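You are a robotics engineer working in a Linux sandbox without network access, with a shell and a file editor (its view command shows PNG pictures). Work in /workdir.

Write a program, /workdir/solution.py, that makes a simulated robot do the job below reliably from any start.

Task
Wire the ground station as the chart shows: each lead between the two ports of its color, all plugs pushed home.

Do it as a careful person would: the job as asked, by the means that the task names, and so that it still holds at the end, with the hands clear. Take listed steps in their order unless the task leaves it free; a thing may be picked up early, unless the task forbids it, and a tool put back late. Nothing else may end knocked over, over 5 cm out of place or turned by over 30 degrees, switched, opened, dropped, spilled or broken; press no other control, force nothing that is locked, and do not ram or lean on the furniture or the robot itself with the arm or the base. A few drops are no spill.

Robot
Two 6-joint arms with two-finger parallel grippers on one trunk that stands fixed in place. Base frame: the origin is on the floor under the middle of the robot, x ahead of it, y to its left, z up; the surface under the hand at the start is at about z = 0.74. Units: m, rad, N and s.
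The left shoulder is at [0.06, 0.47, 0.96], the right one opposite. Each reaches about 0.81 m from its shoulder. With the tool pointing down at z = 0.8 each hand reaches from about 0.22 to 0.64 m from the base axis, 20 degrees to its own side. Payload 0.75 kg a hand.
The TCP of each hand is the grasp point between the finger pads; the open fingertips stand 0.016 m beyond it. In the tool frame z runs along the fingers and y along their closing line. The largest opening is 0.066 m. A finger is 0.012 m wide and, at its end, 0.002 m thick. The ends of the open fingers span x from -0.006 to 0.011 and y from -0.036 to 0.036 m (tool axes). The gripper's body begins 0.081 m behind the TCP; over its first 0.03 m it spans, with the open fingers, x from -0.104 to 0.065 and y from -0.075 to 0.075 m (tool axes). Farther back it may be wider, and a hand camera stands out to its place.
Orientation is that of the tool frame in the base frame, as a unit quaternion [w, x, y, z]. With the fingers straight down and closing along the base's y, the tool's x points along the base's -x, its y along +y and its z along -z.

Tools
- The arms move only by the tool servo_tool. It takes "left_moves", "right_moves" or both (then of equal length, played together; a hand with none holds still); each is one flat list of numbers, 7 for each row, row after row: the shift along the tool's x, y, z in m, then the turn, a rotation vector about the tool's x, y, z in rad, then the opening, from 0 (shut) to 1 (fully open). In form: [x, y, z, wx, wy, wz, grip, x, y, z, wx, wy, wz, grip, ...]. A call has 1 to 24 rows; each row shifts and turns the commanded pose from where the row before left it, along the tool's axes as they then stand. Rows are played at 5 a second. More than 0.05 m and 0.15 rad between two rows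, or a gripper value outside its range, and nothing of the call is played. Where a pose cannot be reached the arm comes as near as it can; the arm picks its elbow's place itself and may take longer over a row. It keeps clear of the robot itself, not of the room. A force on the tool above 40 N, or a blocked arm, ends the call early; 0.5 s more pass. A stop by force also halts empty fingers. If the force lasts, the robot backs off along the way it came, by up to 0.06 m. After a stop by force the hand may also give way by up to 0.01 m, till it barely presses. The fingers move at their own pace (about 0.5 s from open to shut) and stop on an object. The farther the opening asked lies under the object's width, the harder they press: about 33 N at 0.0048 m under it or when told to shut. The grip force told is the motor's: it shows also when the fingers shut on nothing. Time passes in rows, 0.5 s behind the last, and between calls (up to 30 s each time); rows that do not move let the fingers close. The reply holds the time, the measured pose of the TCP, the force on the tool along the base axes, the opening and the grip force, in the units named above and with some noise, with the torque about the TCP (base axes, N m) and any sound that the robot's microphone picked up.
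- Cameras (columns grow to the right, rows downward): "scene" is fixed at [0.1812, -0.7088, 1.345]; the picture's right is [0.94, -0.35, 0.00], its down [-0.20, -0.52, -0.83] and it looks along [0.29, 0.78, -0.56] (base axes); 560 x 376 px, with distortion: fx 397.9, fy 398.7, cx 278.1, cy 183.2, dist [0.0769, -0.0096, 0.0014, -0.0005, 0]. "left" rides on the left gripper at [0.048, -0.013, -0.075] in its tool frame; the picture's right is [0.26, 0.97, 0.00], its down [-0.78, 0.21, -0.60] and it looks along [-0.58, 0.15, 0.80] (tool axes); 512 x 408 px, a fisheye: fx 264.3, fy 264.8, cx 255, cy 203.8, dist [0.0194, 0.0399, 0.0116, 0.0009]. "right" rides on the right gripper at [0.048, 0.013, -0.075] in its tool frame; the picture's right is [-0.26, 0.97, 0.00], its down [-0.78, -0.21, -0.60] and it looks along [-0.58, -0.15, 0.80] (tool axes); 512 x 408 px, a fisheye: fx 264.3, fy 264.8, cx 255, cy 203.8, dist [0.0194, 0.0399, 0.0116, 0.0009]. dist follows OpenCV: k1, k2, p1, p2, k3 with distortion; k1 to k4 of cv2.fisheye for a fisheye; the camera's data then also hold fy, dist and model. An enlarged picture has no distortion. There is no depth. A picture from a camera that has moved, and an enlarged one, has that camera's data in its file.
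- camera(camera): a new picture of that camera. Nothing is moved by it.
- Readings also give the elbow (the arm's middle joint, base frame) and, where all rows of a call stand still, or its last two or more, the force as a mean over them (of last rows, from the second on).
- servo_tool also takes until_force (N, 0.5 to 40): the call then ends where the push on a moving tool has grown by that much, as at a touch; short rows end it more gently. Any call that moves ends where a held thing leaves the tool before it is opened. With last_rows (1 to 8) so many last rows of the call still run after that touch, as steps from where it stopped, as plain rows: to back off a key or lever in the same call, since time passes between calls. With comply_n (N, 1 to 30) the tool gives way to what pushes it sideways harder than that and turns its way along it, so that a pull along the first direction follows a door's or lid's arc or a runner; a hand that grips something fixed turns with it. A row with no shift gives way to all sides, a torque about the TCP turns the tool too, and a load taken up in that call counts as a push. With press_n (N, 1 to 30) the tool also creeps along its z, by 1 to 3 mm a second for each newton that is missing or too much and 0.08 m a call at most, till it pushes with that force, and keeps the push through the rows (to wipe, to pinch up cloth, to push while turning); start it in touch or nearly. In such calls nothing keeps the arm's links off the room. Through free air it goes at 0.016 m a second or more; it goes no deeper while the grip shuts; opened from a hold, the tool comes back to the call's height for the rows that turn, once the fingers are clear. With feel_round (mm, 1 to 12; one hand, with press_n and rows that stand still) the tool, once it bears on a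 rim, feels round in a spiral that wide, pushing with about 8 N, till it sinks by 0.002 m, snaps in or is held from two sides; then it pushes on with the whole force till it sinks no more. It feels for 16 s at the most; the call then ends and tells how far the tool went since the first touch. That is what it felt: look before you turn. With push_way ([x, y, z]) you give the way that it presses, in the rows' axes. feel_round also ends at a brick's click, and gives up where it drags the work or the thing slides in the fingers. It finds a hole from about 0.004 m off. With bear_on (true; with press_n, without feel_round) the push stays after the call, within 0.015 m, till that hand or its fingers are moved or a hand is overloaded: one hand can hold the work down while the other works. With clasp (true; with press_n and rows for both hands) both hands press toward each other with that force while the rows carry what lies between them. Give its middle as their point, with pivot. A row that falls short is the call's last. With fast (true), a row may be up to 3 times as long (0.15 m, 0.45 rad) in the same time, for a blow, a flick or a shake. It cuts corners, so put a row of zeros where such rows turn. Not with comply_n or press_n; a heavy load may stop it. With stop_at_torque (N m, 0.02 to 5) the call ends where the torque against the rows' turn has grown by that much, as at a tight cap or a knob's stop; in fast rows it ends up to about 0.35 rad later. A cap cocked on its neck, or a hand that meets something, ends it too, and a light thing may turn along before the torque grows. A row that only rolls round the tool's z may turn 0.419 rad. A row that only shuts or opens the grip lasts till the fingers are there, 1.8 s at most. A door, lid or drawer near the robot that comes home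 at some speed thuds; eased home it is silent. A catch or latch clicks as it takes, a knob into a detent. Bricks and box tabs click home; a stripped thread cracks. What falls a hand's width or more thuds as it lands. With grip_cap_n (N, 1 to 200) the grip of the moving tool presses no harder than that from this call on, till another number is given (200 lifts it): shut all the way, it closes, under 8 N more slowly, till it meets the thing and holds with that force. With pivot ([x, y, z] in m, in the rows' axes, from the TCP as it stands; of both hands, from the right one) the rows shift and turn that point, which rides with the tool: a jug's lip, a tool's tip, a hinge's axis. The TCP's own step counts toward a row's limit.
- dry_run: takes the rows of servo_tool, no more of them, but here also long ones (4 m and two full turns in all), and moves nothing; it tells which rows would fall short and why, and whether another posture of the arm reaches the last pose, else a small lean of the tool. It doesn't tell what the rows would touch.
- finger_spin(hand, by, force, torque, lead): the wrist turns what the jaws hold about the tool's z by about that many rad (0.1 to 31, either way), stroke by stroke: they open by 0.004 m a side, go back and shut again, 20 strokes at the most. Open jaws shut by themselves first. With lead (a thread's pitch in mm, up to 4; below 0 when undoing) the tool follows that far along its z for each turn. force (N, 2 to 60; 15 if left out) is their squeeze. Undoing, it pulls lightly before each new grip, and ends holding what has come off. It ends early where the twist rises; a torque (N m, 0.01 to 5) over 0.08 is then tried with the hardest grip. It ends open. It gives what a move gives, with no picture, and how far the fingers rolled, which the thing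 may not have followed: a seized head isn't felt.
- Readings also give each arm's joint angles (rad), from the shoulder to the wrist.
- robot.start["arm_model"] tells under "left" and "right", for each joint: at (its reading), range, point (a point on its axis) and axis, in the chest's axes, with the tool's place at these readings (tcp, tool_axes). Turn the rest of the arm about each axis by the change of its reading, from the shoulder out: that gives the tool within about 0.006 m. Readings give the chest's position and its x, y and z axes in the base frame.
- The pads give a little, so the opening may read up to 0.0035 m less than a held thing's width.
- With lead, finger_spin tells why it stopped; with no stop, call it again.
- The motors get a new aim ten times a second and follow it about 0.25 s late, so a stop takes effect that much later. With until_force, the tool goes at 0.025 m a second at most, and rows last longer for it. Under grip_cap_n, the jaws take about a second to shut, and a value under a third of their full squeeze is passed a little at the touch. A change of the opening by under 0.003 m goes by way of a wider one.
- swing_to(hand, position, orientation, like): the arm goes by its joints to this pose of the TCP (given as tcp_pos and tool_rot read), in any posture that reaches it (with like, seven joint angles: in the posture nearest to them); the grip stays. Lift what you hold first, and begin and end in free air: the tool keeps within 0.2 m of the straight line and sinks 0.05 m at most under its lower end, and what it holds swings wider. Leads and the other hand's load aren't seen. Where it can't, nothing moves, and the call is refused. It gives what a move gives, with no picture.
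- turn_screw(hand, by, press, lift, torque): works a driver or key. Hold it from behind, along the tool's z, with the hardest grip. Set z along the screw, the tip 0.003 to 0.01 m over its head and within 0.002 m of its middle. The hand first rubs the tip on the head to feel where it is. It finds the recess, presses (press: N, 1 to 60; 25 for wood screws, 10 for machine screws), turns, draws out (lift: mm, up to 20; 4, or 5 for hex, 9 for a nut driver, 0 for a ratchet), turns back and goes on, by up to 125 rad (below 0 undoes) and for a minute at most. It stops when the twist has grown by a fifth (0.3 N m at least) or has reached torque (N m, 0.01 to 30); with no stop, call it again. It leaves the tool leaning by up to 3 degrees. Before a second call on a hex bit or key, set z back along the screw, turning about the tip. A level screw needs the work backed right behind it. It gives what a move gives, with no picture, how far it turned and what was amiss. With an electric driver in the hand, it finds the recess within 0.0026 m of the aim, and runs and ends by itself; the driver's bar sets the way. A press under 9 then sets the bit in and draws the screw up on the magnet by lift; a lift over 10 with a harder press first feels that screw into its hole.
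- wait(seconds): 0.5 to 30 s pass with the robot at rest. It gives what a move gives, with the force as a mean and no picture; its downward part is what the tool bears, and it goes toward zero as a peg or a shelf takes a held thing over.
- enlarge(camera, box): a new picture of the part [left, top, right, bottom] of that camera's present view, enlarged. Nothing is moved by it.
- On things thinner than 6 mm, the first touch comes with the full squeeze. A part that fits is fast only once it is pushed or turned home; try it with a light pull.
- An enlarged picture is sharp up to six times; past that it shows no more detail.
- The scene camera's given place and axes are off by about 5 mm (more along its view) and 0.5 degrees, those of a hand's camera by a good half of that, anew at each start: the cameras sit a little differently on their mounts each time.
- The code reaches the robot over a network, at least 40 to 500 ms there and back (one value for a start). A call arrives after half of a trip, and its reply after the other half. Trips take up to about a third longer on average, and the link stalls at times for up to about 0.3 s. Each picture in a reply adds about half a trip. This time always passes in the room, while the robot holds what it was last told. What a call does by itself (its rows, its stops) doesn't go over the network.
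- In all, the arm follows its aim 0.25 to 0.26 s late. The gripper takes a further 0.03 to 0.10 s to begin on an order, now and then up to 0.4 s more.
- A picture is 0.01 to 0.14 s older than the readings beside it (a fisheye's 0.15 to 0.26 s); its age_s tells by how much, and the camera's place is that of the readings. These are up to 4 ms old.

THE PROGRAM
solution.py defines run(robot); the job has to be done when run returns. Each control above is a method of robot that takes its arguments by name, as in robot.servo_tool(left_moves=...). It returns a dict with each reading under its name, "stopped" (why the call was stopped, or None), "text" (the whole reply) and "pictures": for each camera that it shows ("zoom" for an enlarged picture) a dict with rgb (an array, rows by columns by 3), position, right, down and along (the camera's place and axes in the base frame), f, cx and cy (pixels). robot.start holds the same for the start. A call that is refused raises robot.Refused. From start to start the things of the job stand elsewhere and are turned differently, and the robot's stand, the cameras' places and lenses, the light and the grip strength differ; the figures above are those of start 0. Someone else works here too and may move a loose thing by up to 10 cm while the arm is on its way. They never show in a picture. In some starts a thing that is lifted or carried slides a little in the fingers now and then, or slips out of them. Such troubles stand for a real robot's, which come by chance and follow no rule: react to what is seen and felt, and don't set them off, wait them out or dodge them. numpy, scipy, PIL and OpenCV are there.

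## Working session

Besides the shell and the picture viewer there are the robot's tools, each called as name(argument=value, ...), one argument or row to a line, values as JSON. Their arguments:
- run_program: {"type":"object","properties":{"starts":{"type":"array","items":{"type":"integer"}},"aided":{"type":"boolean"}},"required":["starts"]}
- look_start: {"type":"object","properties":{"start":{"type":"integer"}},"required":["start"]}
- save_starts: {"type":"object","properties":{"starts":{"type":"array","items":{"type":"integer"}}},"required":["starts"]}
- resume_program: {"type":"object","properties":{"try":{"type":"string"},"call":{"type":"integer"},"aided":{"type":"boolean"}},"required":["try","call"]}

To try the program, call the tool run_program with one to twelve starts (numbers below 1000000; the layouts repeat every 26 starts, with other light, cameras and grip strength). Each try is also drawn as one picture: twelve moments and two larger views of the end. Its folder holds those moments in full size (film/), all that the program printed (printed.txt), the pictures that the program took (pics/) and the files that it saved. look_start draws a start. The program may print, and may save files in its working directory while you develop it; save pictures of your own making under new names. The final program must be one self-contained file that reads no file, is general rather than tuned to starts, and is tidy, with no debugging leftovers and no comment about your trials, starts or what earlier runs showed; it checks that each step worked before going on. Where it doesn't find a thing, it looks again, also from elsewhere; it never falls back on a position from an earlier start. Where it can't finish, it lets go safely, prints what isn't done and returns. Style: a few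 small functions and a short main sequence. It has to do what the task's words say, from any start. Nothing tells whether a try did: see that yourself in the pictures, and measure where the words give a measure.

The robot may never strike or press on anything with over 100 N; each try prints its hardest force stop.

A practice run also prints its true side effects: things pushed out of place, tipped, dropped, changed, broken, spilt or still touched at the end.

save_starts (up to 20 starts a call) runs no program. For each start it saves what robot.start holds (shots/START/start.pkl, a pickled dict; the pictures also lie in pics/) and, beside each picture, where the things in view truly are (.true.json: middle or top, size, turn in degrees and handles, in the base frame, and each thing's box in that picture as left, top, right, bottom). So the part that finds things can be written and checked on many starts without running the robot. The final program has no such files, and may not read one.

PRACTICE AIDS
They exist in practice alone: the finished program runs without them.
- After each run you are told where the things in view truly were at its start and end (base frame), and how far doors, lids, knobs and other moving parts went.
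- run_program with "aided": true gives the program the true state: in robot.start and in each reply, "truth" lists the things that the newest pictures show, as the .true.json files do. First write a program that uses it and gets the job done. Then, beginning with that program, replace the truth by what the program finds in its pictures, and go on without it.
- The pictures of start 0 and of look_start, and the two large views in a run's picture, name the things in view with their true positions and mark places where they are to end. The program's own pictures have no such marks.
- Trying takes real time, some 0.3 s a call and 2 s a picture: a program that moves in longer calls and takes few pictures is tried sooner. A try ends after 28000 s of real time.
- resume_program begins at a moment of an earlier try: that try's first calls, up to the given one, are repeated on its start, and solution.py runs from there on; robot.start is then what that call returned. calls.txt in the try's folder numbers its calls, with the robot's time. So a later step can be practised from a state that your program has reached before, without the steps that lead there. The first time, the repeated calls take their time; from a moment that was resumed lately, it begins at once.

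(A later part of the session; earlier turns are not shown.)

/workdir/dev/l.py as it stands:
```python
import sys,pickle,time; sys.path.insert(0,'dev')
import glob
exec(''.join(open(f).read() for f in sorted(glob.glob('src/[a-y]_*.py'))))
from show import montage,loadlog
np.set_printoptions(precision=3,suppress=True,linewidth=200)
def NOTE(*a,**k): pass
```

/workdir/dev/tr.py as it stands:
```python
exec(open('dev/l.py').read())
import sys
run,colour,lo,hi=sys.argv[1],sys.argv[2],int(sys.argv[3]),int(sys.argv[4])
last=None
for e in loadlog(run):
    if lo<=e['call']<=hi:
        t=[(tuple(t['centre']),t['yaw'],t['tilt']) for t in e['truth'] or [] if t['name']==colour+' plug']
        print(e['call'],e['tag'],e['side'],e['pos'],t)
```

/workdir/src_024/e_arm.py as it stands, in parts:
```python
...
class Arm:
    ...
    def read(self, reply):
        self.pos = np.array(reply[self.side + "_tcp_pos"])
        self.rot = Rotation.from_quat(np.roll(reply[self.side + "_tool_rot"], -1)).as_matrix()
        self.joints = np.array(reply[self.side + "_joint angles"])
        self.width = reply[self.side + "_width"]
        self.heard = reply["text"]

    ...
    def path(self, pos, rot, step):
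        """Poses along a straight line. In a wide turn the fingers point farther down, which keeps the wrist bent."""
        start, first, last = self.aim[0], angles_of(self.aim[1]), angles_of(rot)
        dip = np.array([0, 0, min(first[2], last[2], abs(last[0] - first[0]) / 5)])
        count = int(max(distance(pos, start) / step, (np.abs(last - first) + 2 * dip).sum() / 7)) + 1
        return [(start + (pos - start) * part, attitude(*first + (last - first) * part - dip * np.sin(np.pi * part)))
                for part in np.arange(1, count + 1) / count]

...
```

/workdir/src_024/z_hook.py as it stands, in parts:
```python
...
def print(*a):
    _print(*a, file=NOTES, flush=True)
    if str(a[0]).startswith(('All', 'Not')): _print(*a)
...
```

View /workdir/v/g.png

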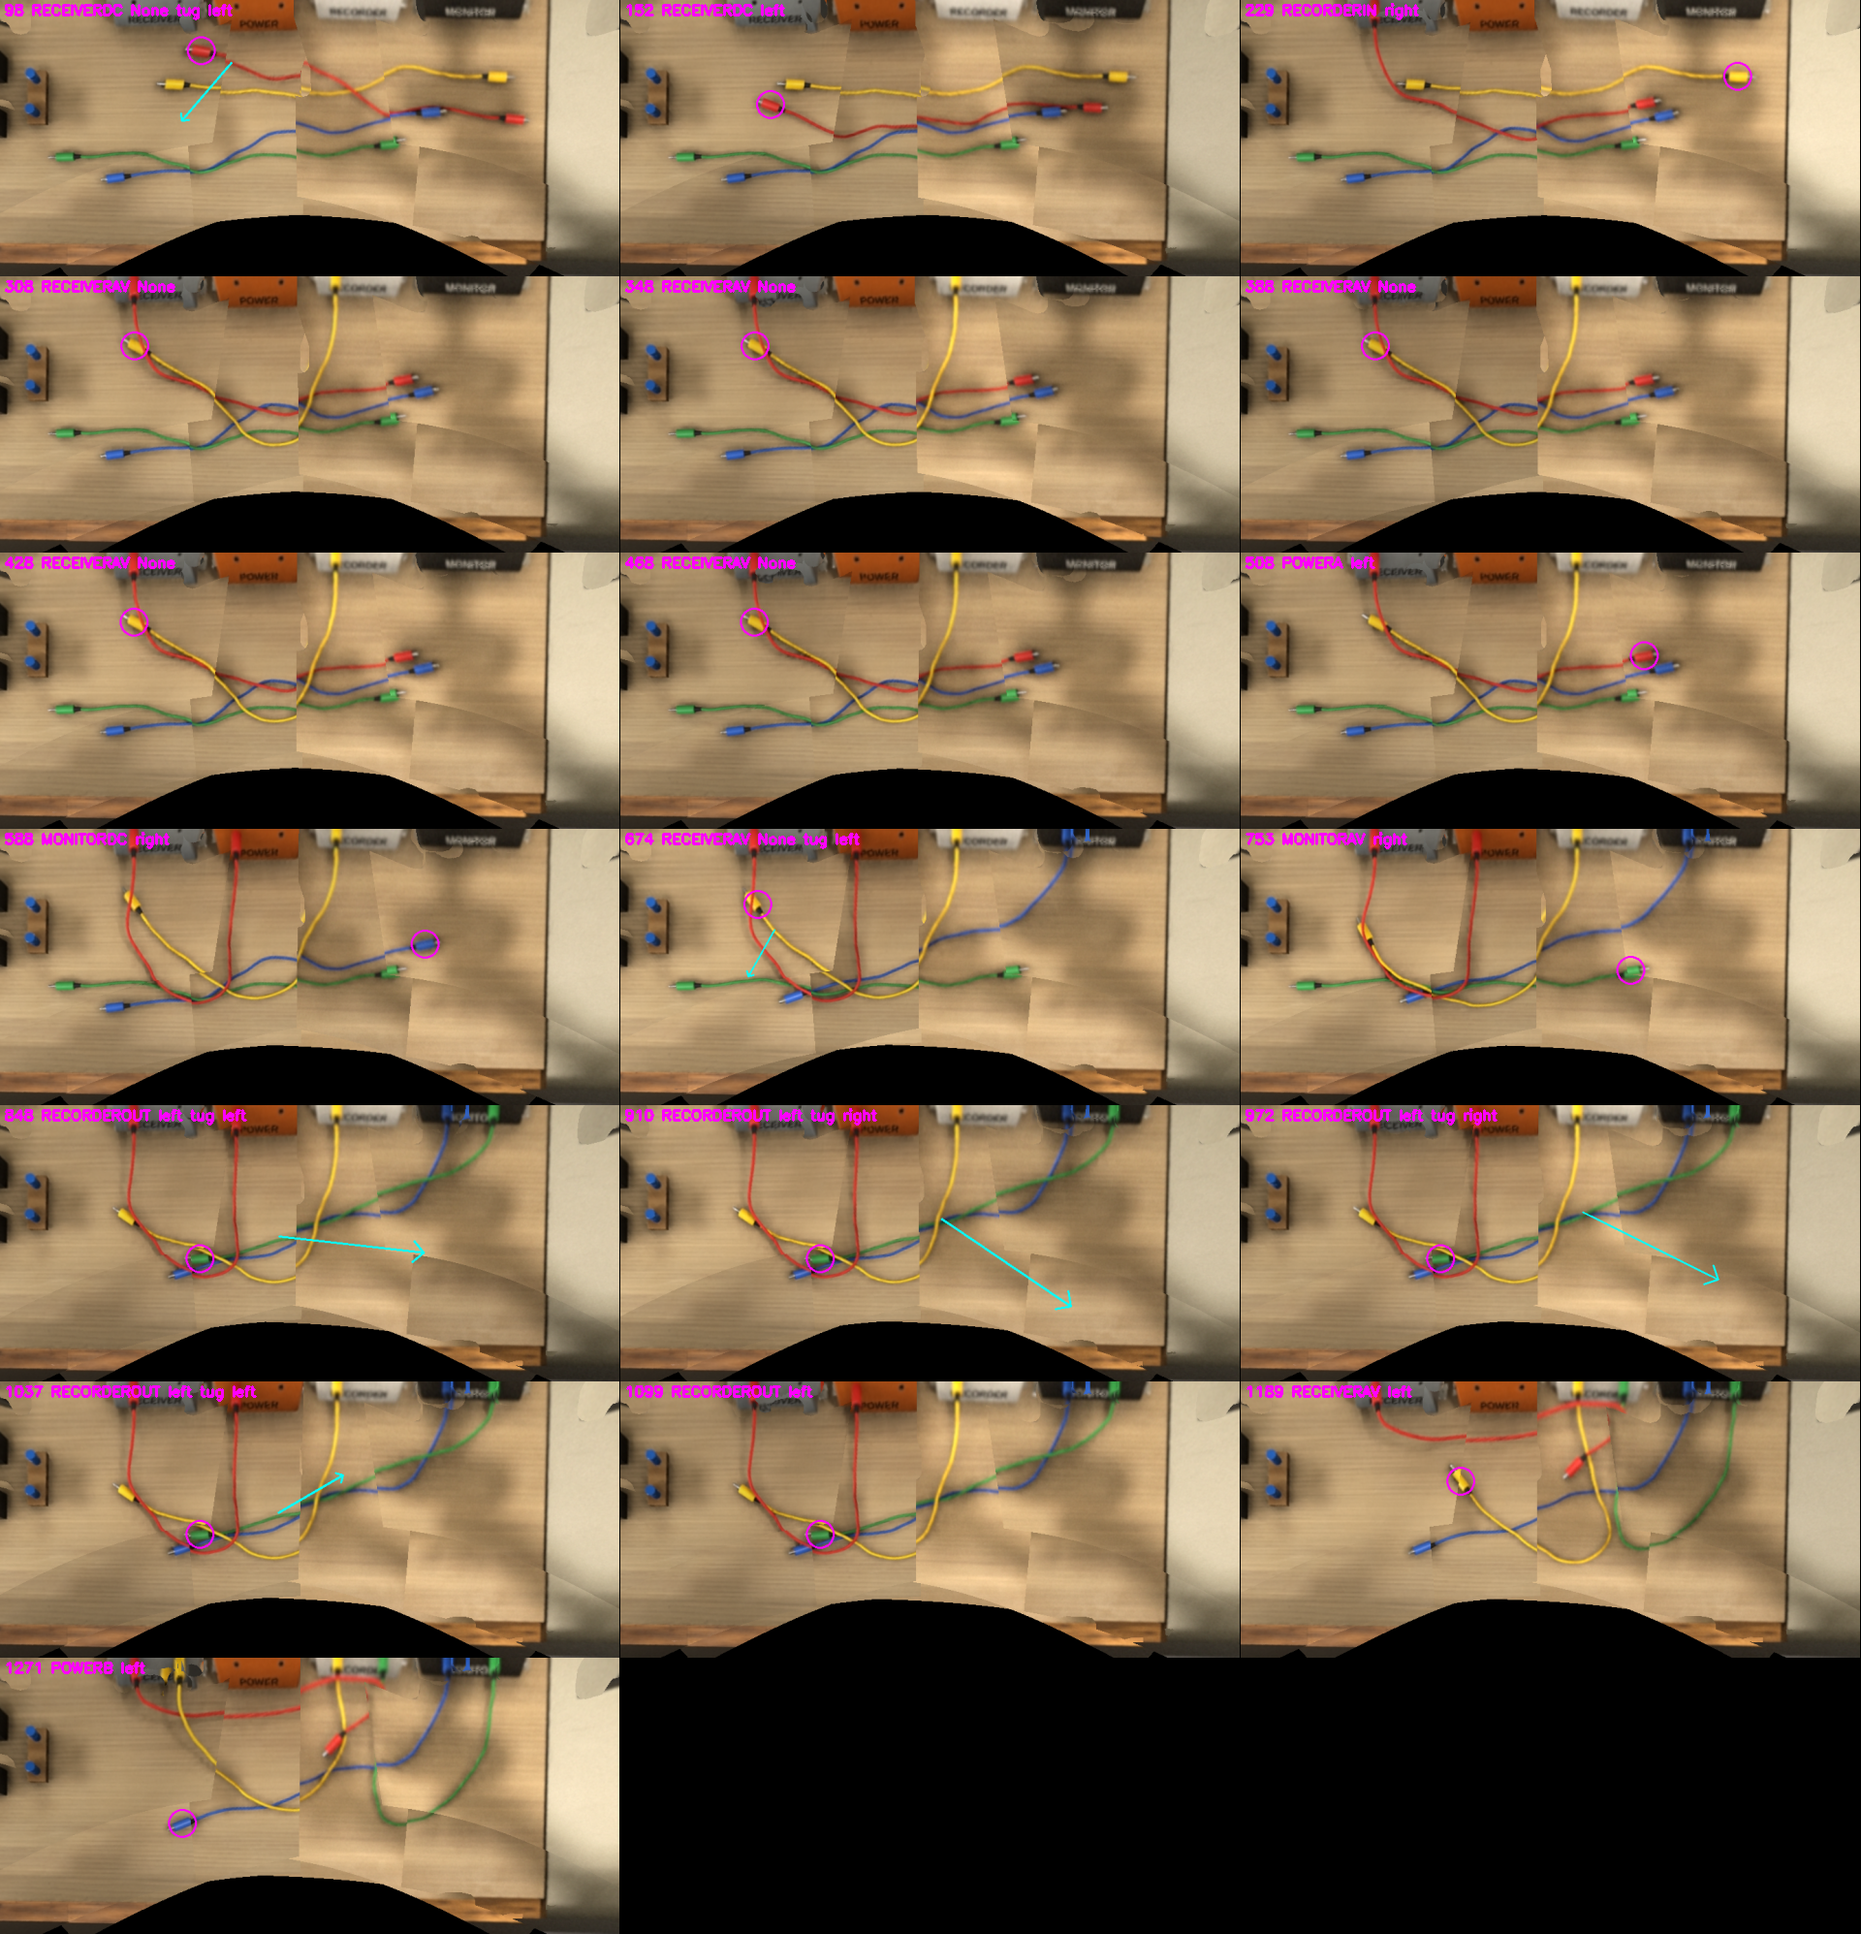

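```bash
cd /workdir && python3 dev/w1.py 024_start49 600 1300 3 640; grep -c . runs/024_start49/notes.txt; for r in runs/02[1-4]_*; do grep -H "handle.*pinned=0\.[01][1-9]\|handle.*pinned=0\.1" $r/notes.txt | cut -c1-170; done
```

```text
305
runs/024_start34/notes.txt: 585 handle colour=green at=[0.243 -0.312 0.746] port=MONITORAV arm=None awkward=True crowded=False pinned=0.02
runs/024_start48/notes.txt:1467 handle colour=green at=[0.339 0.185 0.746] port=RECORDEROUT arm=left awkward=True crowded=True pinned=0.06
runs/024_start49/notes.txt:1002 handle colour=green at=[0.319 0.243 0.746] port=RECORDEROUT arm=None awkward=True crowded=False pinned=0.15
runs/024_start74/notes.txt: 851 handle colour=green at=[0.331 0.213 0.746] port=RECORDEROUT arm=left awkward=True crowded=True pinned=0.06
runs/024_start74/notes.txt: 913 handle colour=green at=[0.331 0.213 0.746] port=RECORDEROUT arm=left awkward=True crowded=True pinned=0.06
runs/024_start74/notes.txt: 975 handle colour=green at=[0.331 0.213 0.746] port=RECORDEROUT arm=left awkward=True crowded=True pinned=0.06
runs/024_start74/notes.txt:1040 handle colour=green at=[0.332 0.213 0.746] port=RECORDEROUT arm=left awkward=True crowded=True pinned=0.06
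runs/024_start74/notes.txt:1102 handle colour=green at=[0.332 0.213 0.746] port=RECORDEROUT arm=left awkward=False crowded=True pinned=0.06grep: runs/021_start1/notes.txt: No such file or directory
grep: runs/021_start12/notes.txt: No such file or directory
grep: runs/021_start14/notes.txt: No such file or directory
grep: runs/021_start18/notes.txt: No such file or directory
grep: runs/021_start20/notes.txt: No such file or directory
grep: runs/021_start21/notes.txt: No such file or directory
grep: runs/021_start4/notes.txt: No such file or directory
grep: runs/021_start7/notes.txt: No such file or directory
```

View /workdir/v/g.png

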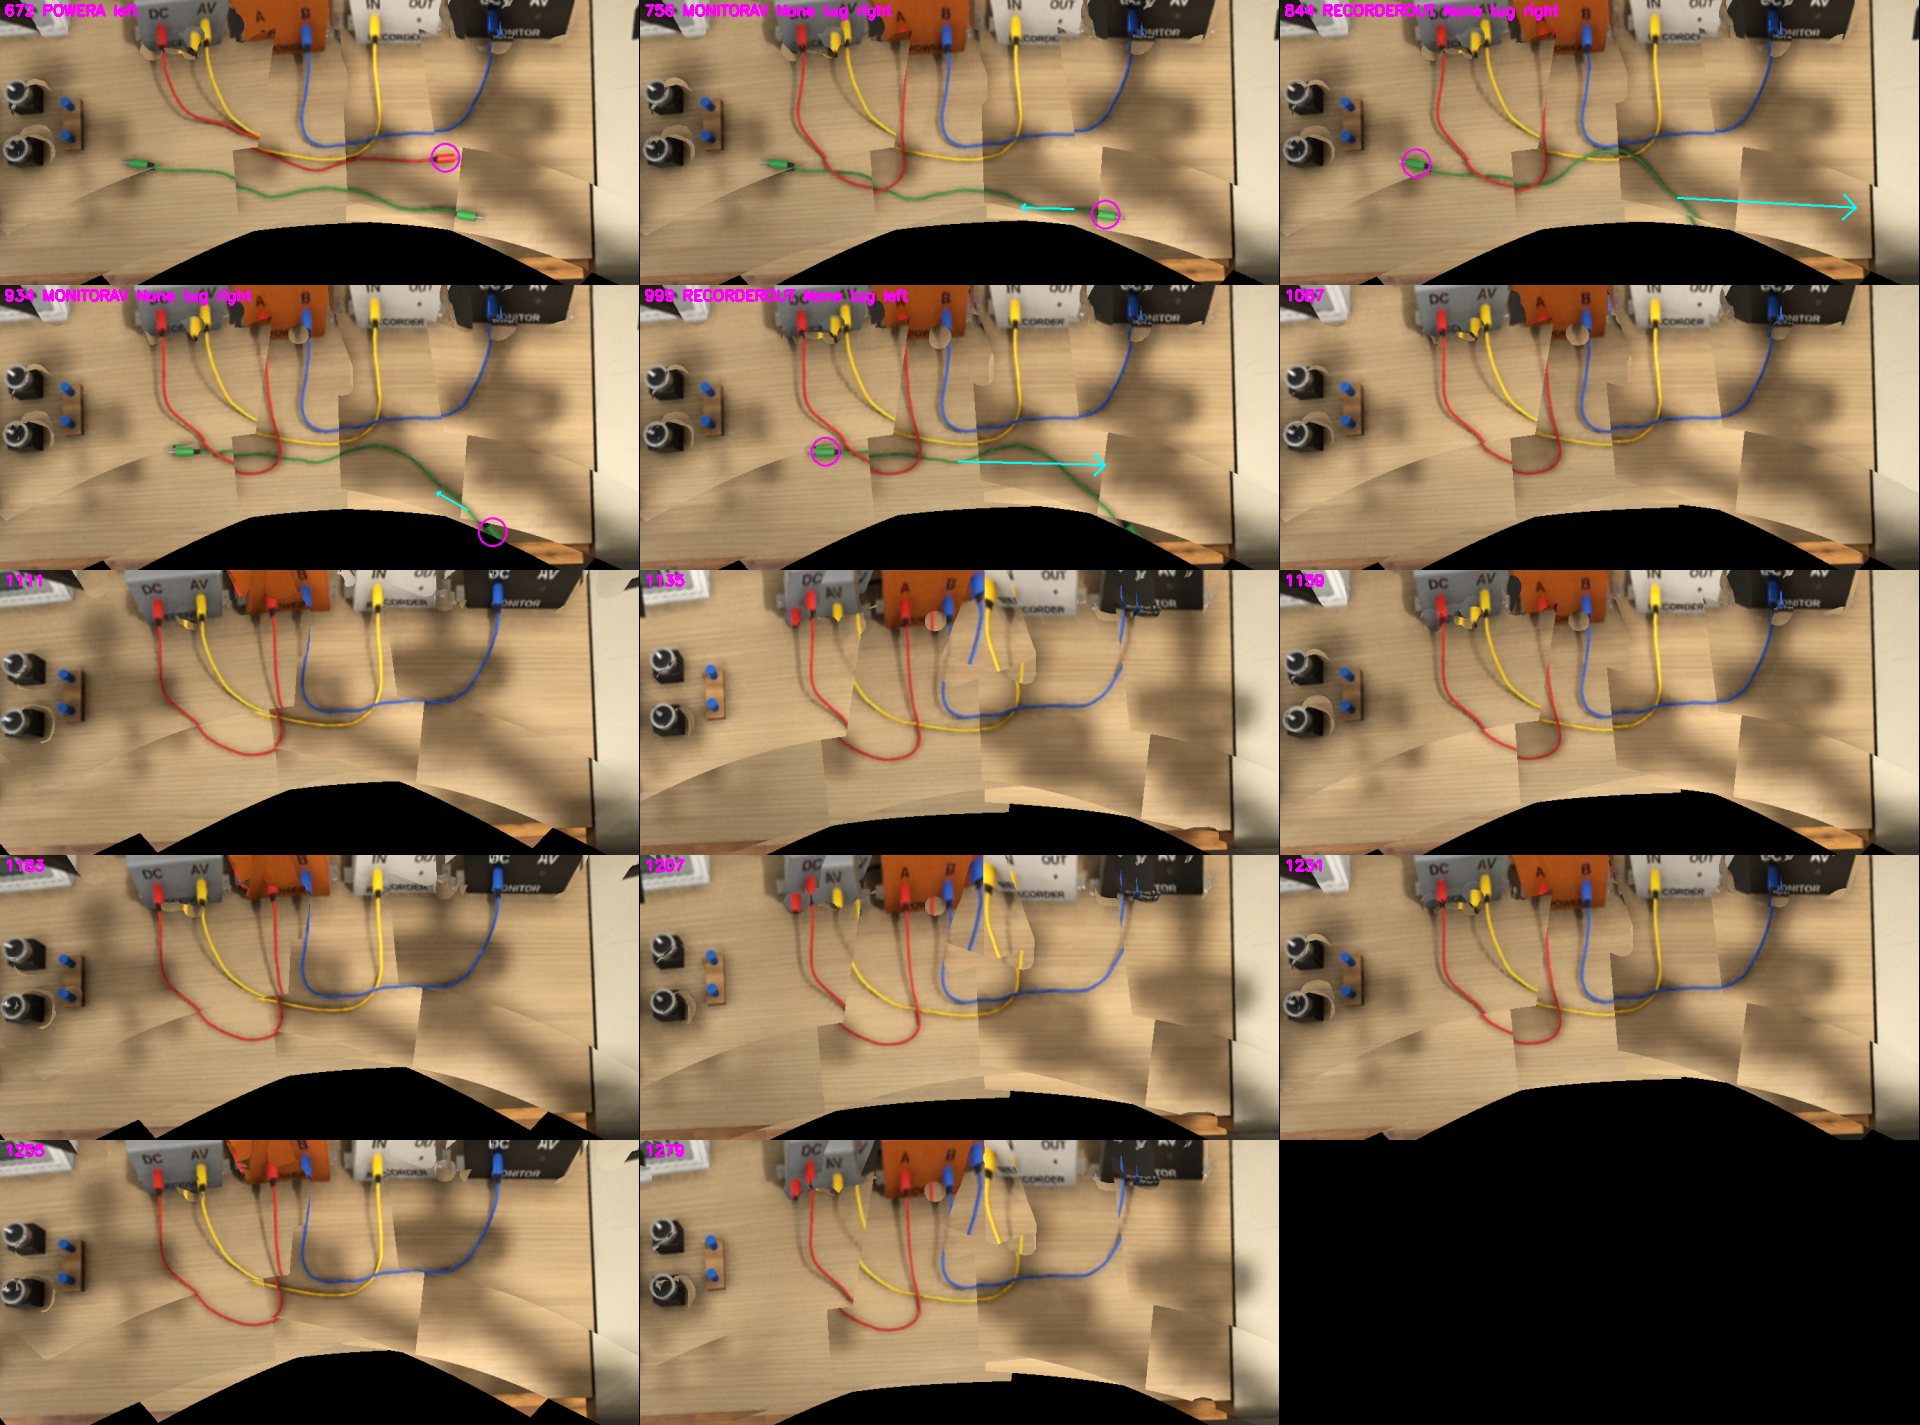

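```bash
cd /workdir && python3 dev/w1.py 024_start48 500 1600 3 640; python3 dev/tr.py 024_start48 red 690 960 | head -40
```

```text
691 look_over right [ 0.348 -0.208  0.97 ] [((0.517, 0.32, 0.78), 86.0, 89), ((0.517, 0.165, 0.78), -93.0, 89)]
694 look_over right [ 0.311 -0.023  0.974] [((0.517, 0.32, 0.78), 86.0, 89), ((0.517, 0.165, 0.78), -93.0, 89)]
700 hover right [0.316 0.09  0.848] [((0.517, 0.32, 0.78), 86.0, 89), ((0.517, 0.165, 0.78), -93.0, 89)]
703 tug right [0.309 0.139 0.793] [((0.517, 0.32, 0.78), 86.0, 89), ((0.517, 0.165, 0.78), -93.0, 89)]
706 tug right [0.308 0.139 0.778] [((0.517, 0.32, 0.78), 86.0, 89), ((0.517, 0.165, 0.78), -93.0, 89)]
729 inspect left [0.493 0.31  0.825] [((0.517, 0.32, 0.78), 86.0, 89), ((0.517, 0.165, 0.78), -93.0, 89)]
734 inspect left [0.506 0.163 0.83 ] [((0.517, 0.32, 0.78), 86.0, 89), ((0.517, 0.165, 0.78), -93.0, 89)]
742 inspect right [0.496 0.004 0.827] [((0.517, 0.32, 0.78), 86.0, 89), ((0.517, 0.165, 0.78), -93.0, 89)]
747 inspect right [ 0.496 -0.155  0.83 ] [((0.517, 0.32, 0.78), 86.0, 89), ((0.517, 0.165, 0.78), -93.0, 89)]
754 look_over left [0.291 0.303 0.971] [((0.517, 0.32, 0.78), 86.0, 89), ((0.517, 0.165, 0.78), -93.0, 89)]
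757 look_over left [0.352 0.323 0.972] [((0.517, 0.32, 0.78), 86.0, 89), ((0.517, 0.165, 0.78), -93.0, 89)]
760 look_over left [0.311 0.14  0.969] [((0.517, 0.32, 0.78), 86.0, 89), ((0.517, 0.165, 0.78), -93.0, 89)]
766 look_over right [ 0.291 -0.194  0.971] [((0.517, 0.32, 0.78), 86.0, 89), ((0.517, 0.165, 0.78), -93.0, 89)]
769 look_over right [ 0.351 -0.209  0.97 ] [((0.517, 0.32, 0.78), 86.0, 89), ((0.517, 0.165, 0.78), -93.0, 89)]
772 look_over right [ 0.312 -0.022  0.971] [((0.517, 0.32, 0.78), 86.0, 89), ((0.517, 0.165, 0.78), -93.0, 89)]
778 hover left [0.356 0.296 0.847] [((0.517, 0.32, 0.78), 86.0, 89), ((0.517, 0.165, 0.78), -93.0, 89)]
781 pick_up left [0.4   0.331 0.796] [((0.517, 0.32, 0.78), 86.0, 89), ((0.517, 0.165, 0.78), -93.0, 89)]
784 pick_up left [0.397 0.333 0.769] [((0.517, 0.32, 0.78), 86.0, 89), ((0.517, 0.165, 0.78), -93.0, 89)]
799 held_plug left [0.39  0.327 0.793] [((0.516, 0.321, 0.782), 67.0, 85), ((0.517, 0.165, 0.78), -92.0, 89)]
807 line_up left [0.476 0.257 0.789] [((0.518, 0.265, 0.758), -44.0, 39), ((0.517, 0.165, 0.78), -92.0, 90)]
811 line_up left [0.47  0.257 0.791] [((0.516, 0.258, 0.758), -45.0, 39), ((0.517, 0.165, 0.78), -91.0, 90)]
831 inspect left [0.497 0.254 0.82 ] [((0.518, 0.233, 0.755), -58.0, 51), ((0.517, 0.165, 0.78), -90.0, 90)]
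838 look_over left [0.294 0.303 0.972] [((0.518, 0.233, 0.755), -58.0, 51), ((0.517, 0.165, 0.78), -90.0, 90)]
841 look_over left [0.352 0.323 0.97 ] [((0.518, 0.233, 0.755), -58.0, 51), ((0.517, 0.165, 0.78), -90.0, 90)]
844 look_over left [0.312 0.138 0.971] [((0.518, 0.233, 0.755), -58.0, 51), ((0.517, 0.165, 0.78), -90.0, 90)]
850 look_over right [ 0.289 -0.191  0.972] [((0.518, 0.233, 0.755), -58.0, 51), ((0.517, 0.165, 0.78), -90.0, 90)]
853 look_over right [ 0.348 -0.207  0.968] [((0.518, 0.233, 0.755), -58.0, 51), ((0.517, 0.165, 0.78), -90.0, 90)]
856 look_over right [ 0.312 -0.025  0.971] [((0.518, 0.233, 0.755), -58.0, 51), ((0.517, 0.165, 0.78), -90.0, 90)]
862 hover right [ 0.353 -0.061  0.822] [((0.518, 0.233, 0.755), -58.0, 51), ((0.517, 0.165, 0.78), -90.0, 90)]
865 pick_up right [ 0.349 -0.062  0.8  ] [((0.518, 0.233, 0.755), -58.0, 51), ((0.517, 0.165, 0.78), -90.0, 90)]
870 pick_up right [ 0.344 -0.069  0.772] [((0.518, 0.233, 0.755), -58.0, 51), ((0.517, 0.165, 0.78), -90.0, 90)]
885 held_plug right [ 0.343 -0.048  0.793] [((0.518, 0.233, 0.755), -58.0, 51), ((0.517, 0.165, 0.78), -90.0, 90)]
895 inspect left [0.495 0.311 0.825] [((0.518, 0.233, 0.755), -58.0, 51), ((0.517, 0.165, 0.78), -90.0, 90)]
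898 inspect left [0.493 0.312 0.825] [((0.518, 0.233, 0.755), -58.0, 51), ((0.517, 0.165, 0.78), -90.0, 90)]
901 inspect left [0.49  0.313 0.821] [((0.518, 0.233, 0.755), -58.0, 51), ((0.517, 0.165, 0.78), -90.0, 90)]
906 inspect left [0.496 0.248 0.826] [((0.518, 0.233, 0.755), -58.0, 51), ((0.517, 0.165, 0.78), -90.0, 90)]
911 inspect left [0.506 0.164 0.828] [((0.518, 0.233, 0.755), -58.0, 51), ((0.517, 0.165, 0.78), -90.0, 90)]
919 inspect right [0.495 0.007 0.829] [((0.518, 0.233, 0.755), -58.0, 51), ((0.517, 0.165, 0.78), -90.0, 90)]
924 inspect right [ 0.496 -0.153  0.828] [((0.518, 0.233, 0.755), -58.0, 51), ((0.517, 0.165, 0.78), -90.0, 90)]
931 look_over left [0.291 0.303 0.97 ] [((0.518, 0.233, 0.755), -58.0, 51), ((0.517, 0.165, 0.78), -90.0, 90)]
```

View /workdir/v/g.png

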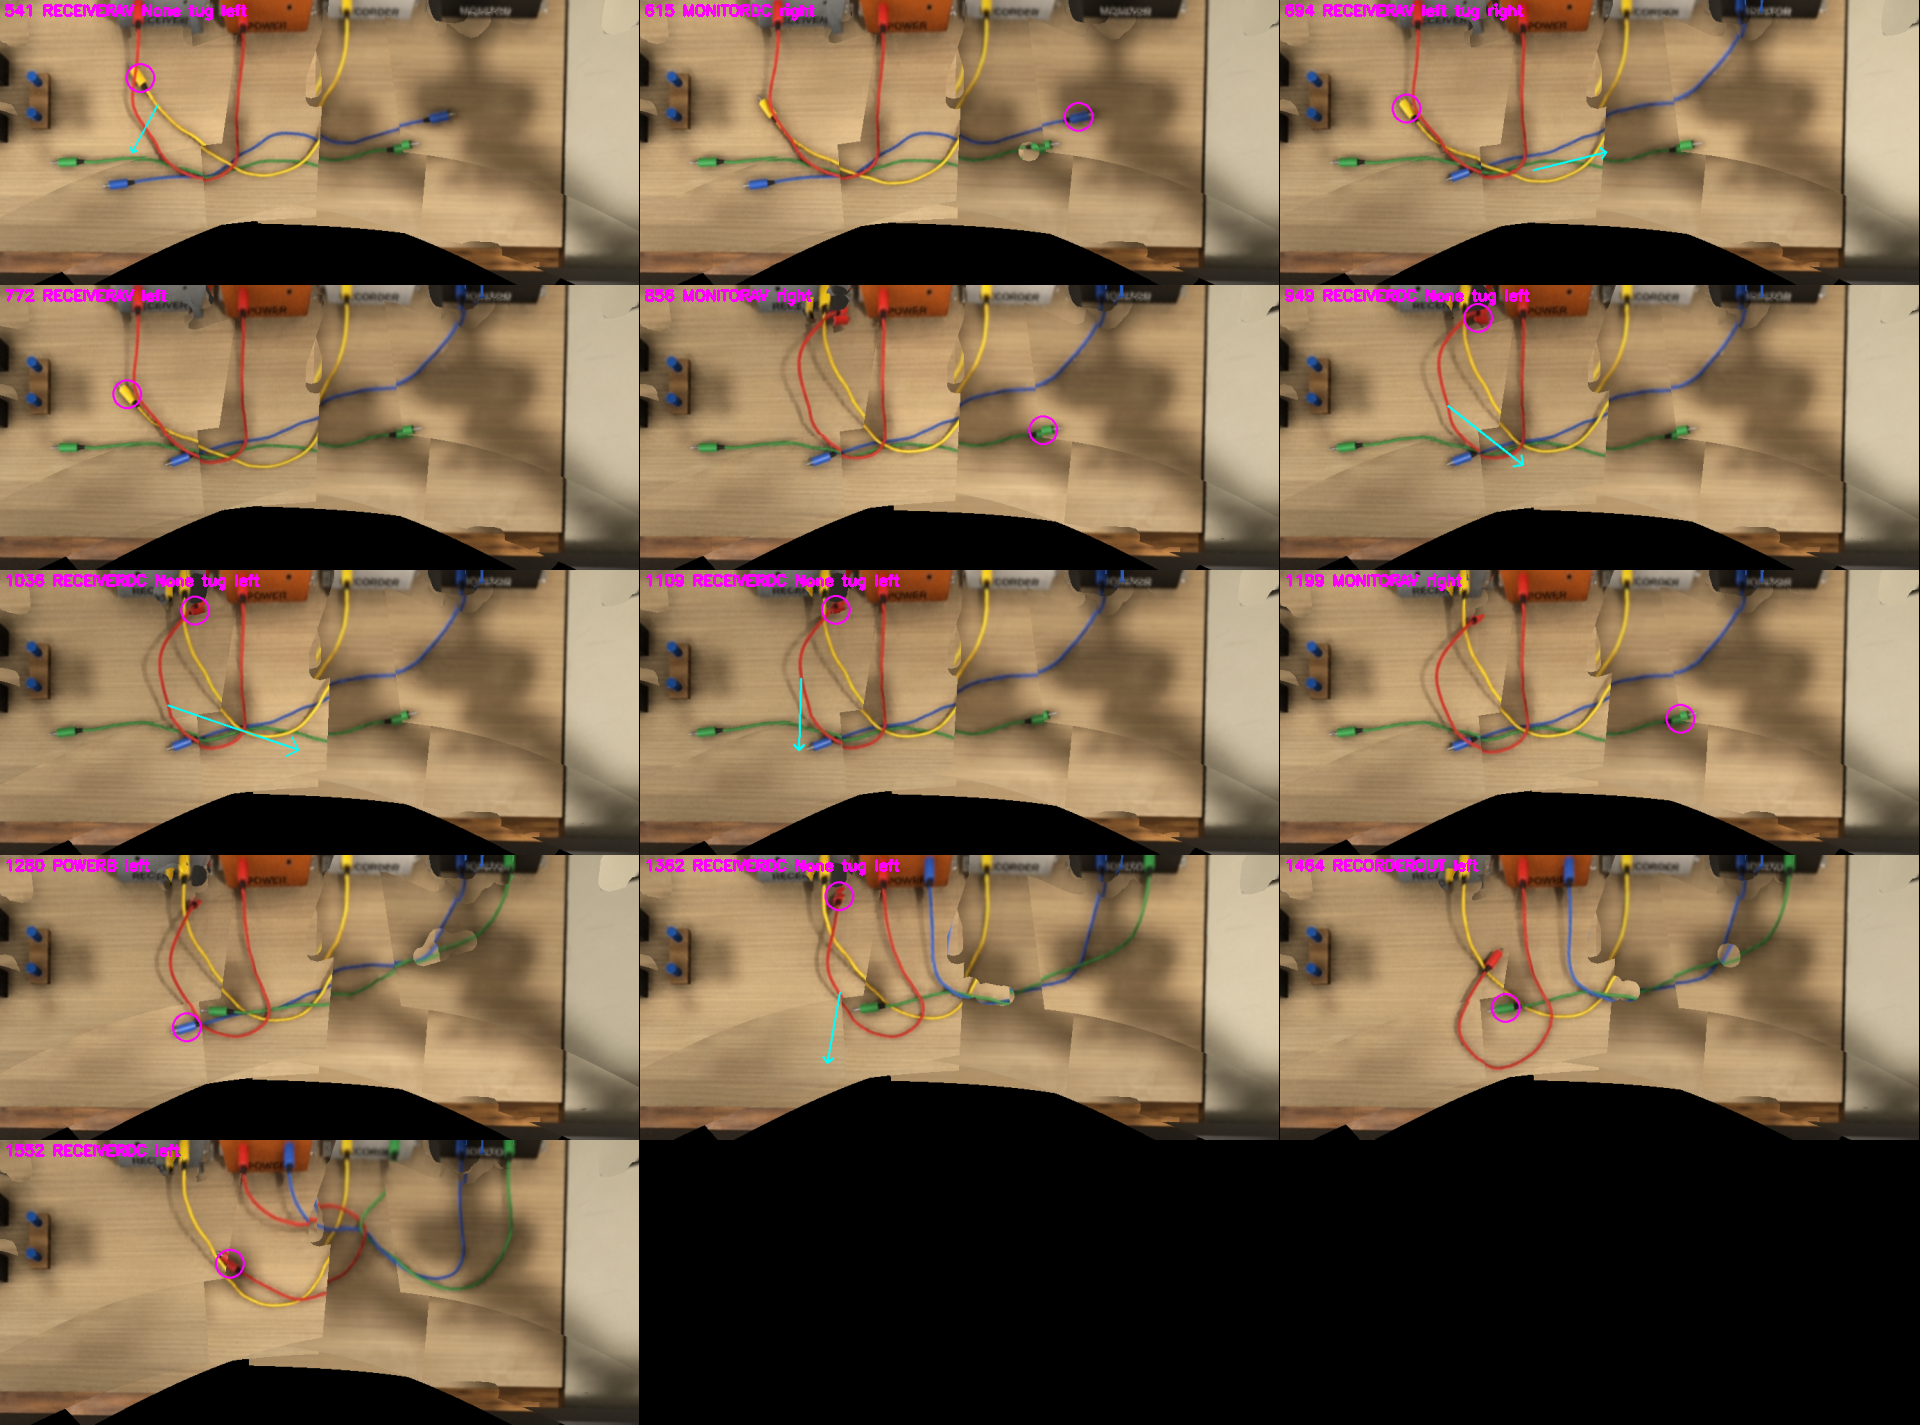

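```bash
cd /workdir && cat > dev/y1.py <<'E'
import glob,re,os,sys,collections
import numpy as np
rows=[]
for r in sorted(sum([glob.glob(f'runs/{p}_*') for p in sys.argv[1:]],[])):
    f=r+'/notes.txt' if os.path.exists(r+'/notes.txt') else r+'/printed.txt'
    L=open(f).read().split('\n'); idx=[i for i,l in enumerate(L) if ' handle ' in l]+[len(L)]
    for a,b in zip(idx,idx[1:]):
        B=L[a:b]; t=any(' tug ' in l for l in B); sh=[l for l in B if ' shut ' in l]
        tr=[l for l in B if l[:1].isalpha() and not l.startswith(('All','Not'))]
        sl=abs(float(re.search(r'slant=(\S+)',sh[0])[1])) if sh else None
        rows.append((os.path.basename(r),B[0],t,sl,tr))
for t in (False,True):
    print('tug' if t else 'pick')
    C=collections.defaultdict(list)
    for r in rows:
        if r[2]==t: C[None if r[3] is None else int(round(r[3]/10))].append(r)
    for k in sorted(C,key=str):
        print(' ',k,len(C[k]),dict(collections.Counter(re.sub('red|green|blue|yellow','*',x[4][0])[:50] for x in C[k] if x[4])))
E
python3 dev/y1.py 021 022 024
```

```text
pick
  0 235 {'the * plug is not in the fingers': 1, 'the port RECEIVER AV did not show in front of the ': 1, 'the fingers missed the * lead': 2, 'the * plug did not snap into POWER B': 1, 'the * plug sits badly in the fingers': 2}
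  1 15 {}
  2 9 {}
  4 5 {'the * plug sits badly in the fingers': 3}
  None 46 {'the * lead did not lie to hand where it had been s': 15, 'the left arm did not get through: out of reach': 2, 'from close by, the * plug did not lie to hand': 11}
tug
  0 66 {'the left arm did not get through: stopped in row 3': 1, 'the fingers missed the * lead': 8}
  1 6 {'the fingers missed the * lead': 1}
  2 16 {'the fingers missed the * lead': 5, 'the right arm did not get through: out of reach': 1}
  3 18 {'the fingers missed the * lead': 2, 'the right arm did not get through: out of reach': 2}
  4 9 {}
  5 5 {}
  6 1 {}
  None 12 {'the * lead did not lie to hand where it had been s': 8, 'from close by, the cable did not lie to hand': 3, 'the right arm did not get through: out of reach': 1}
```

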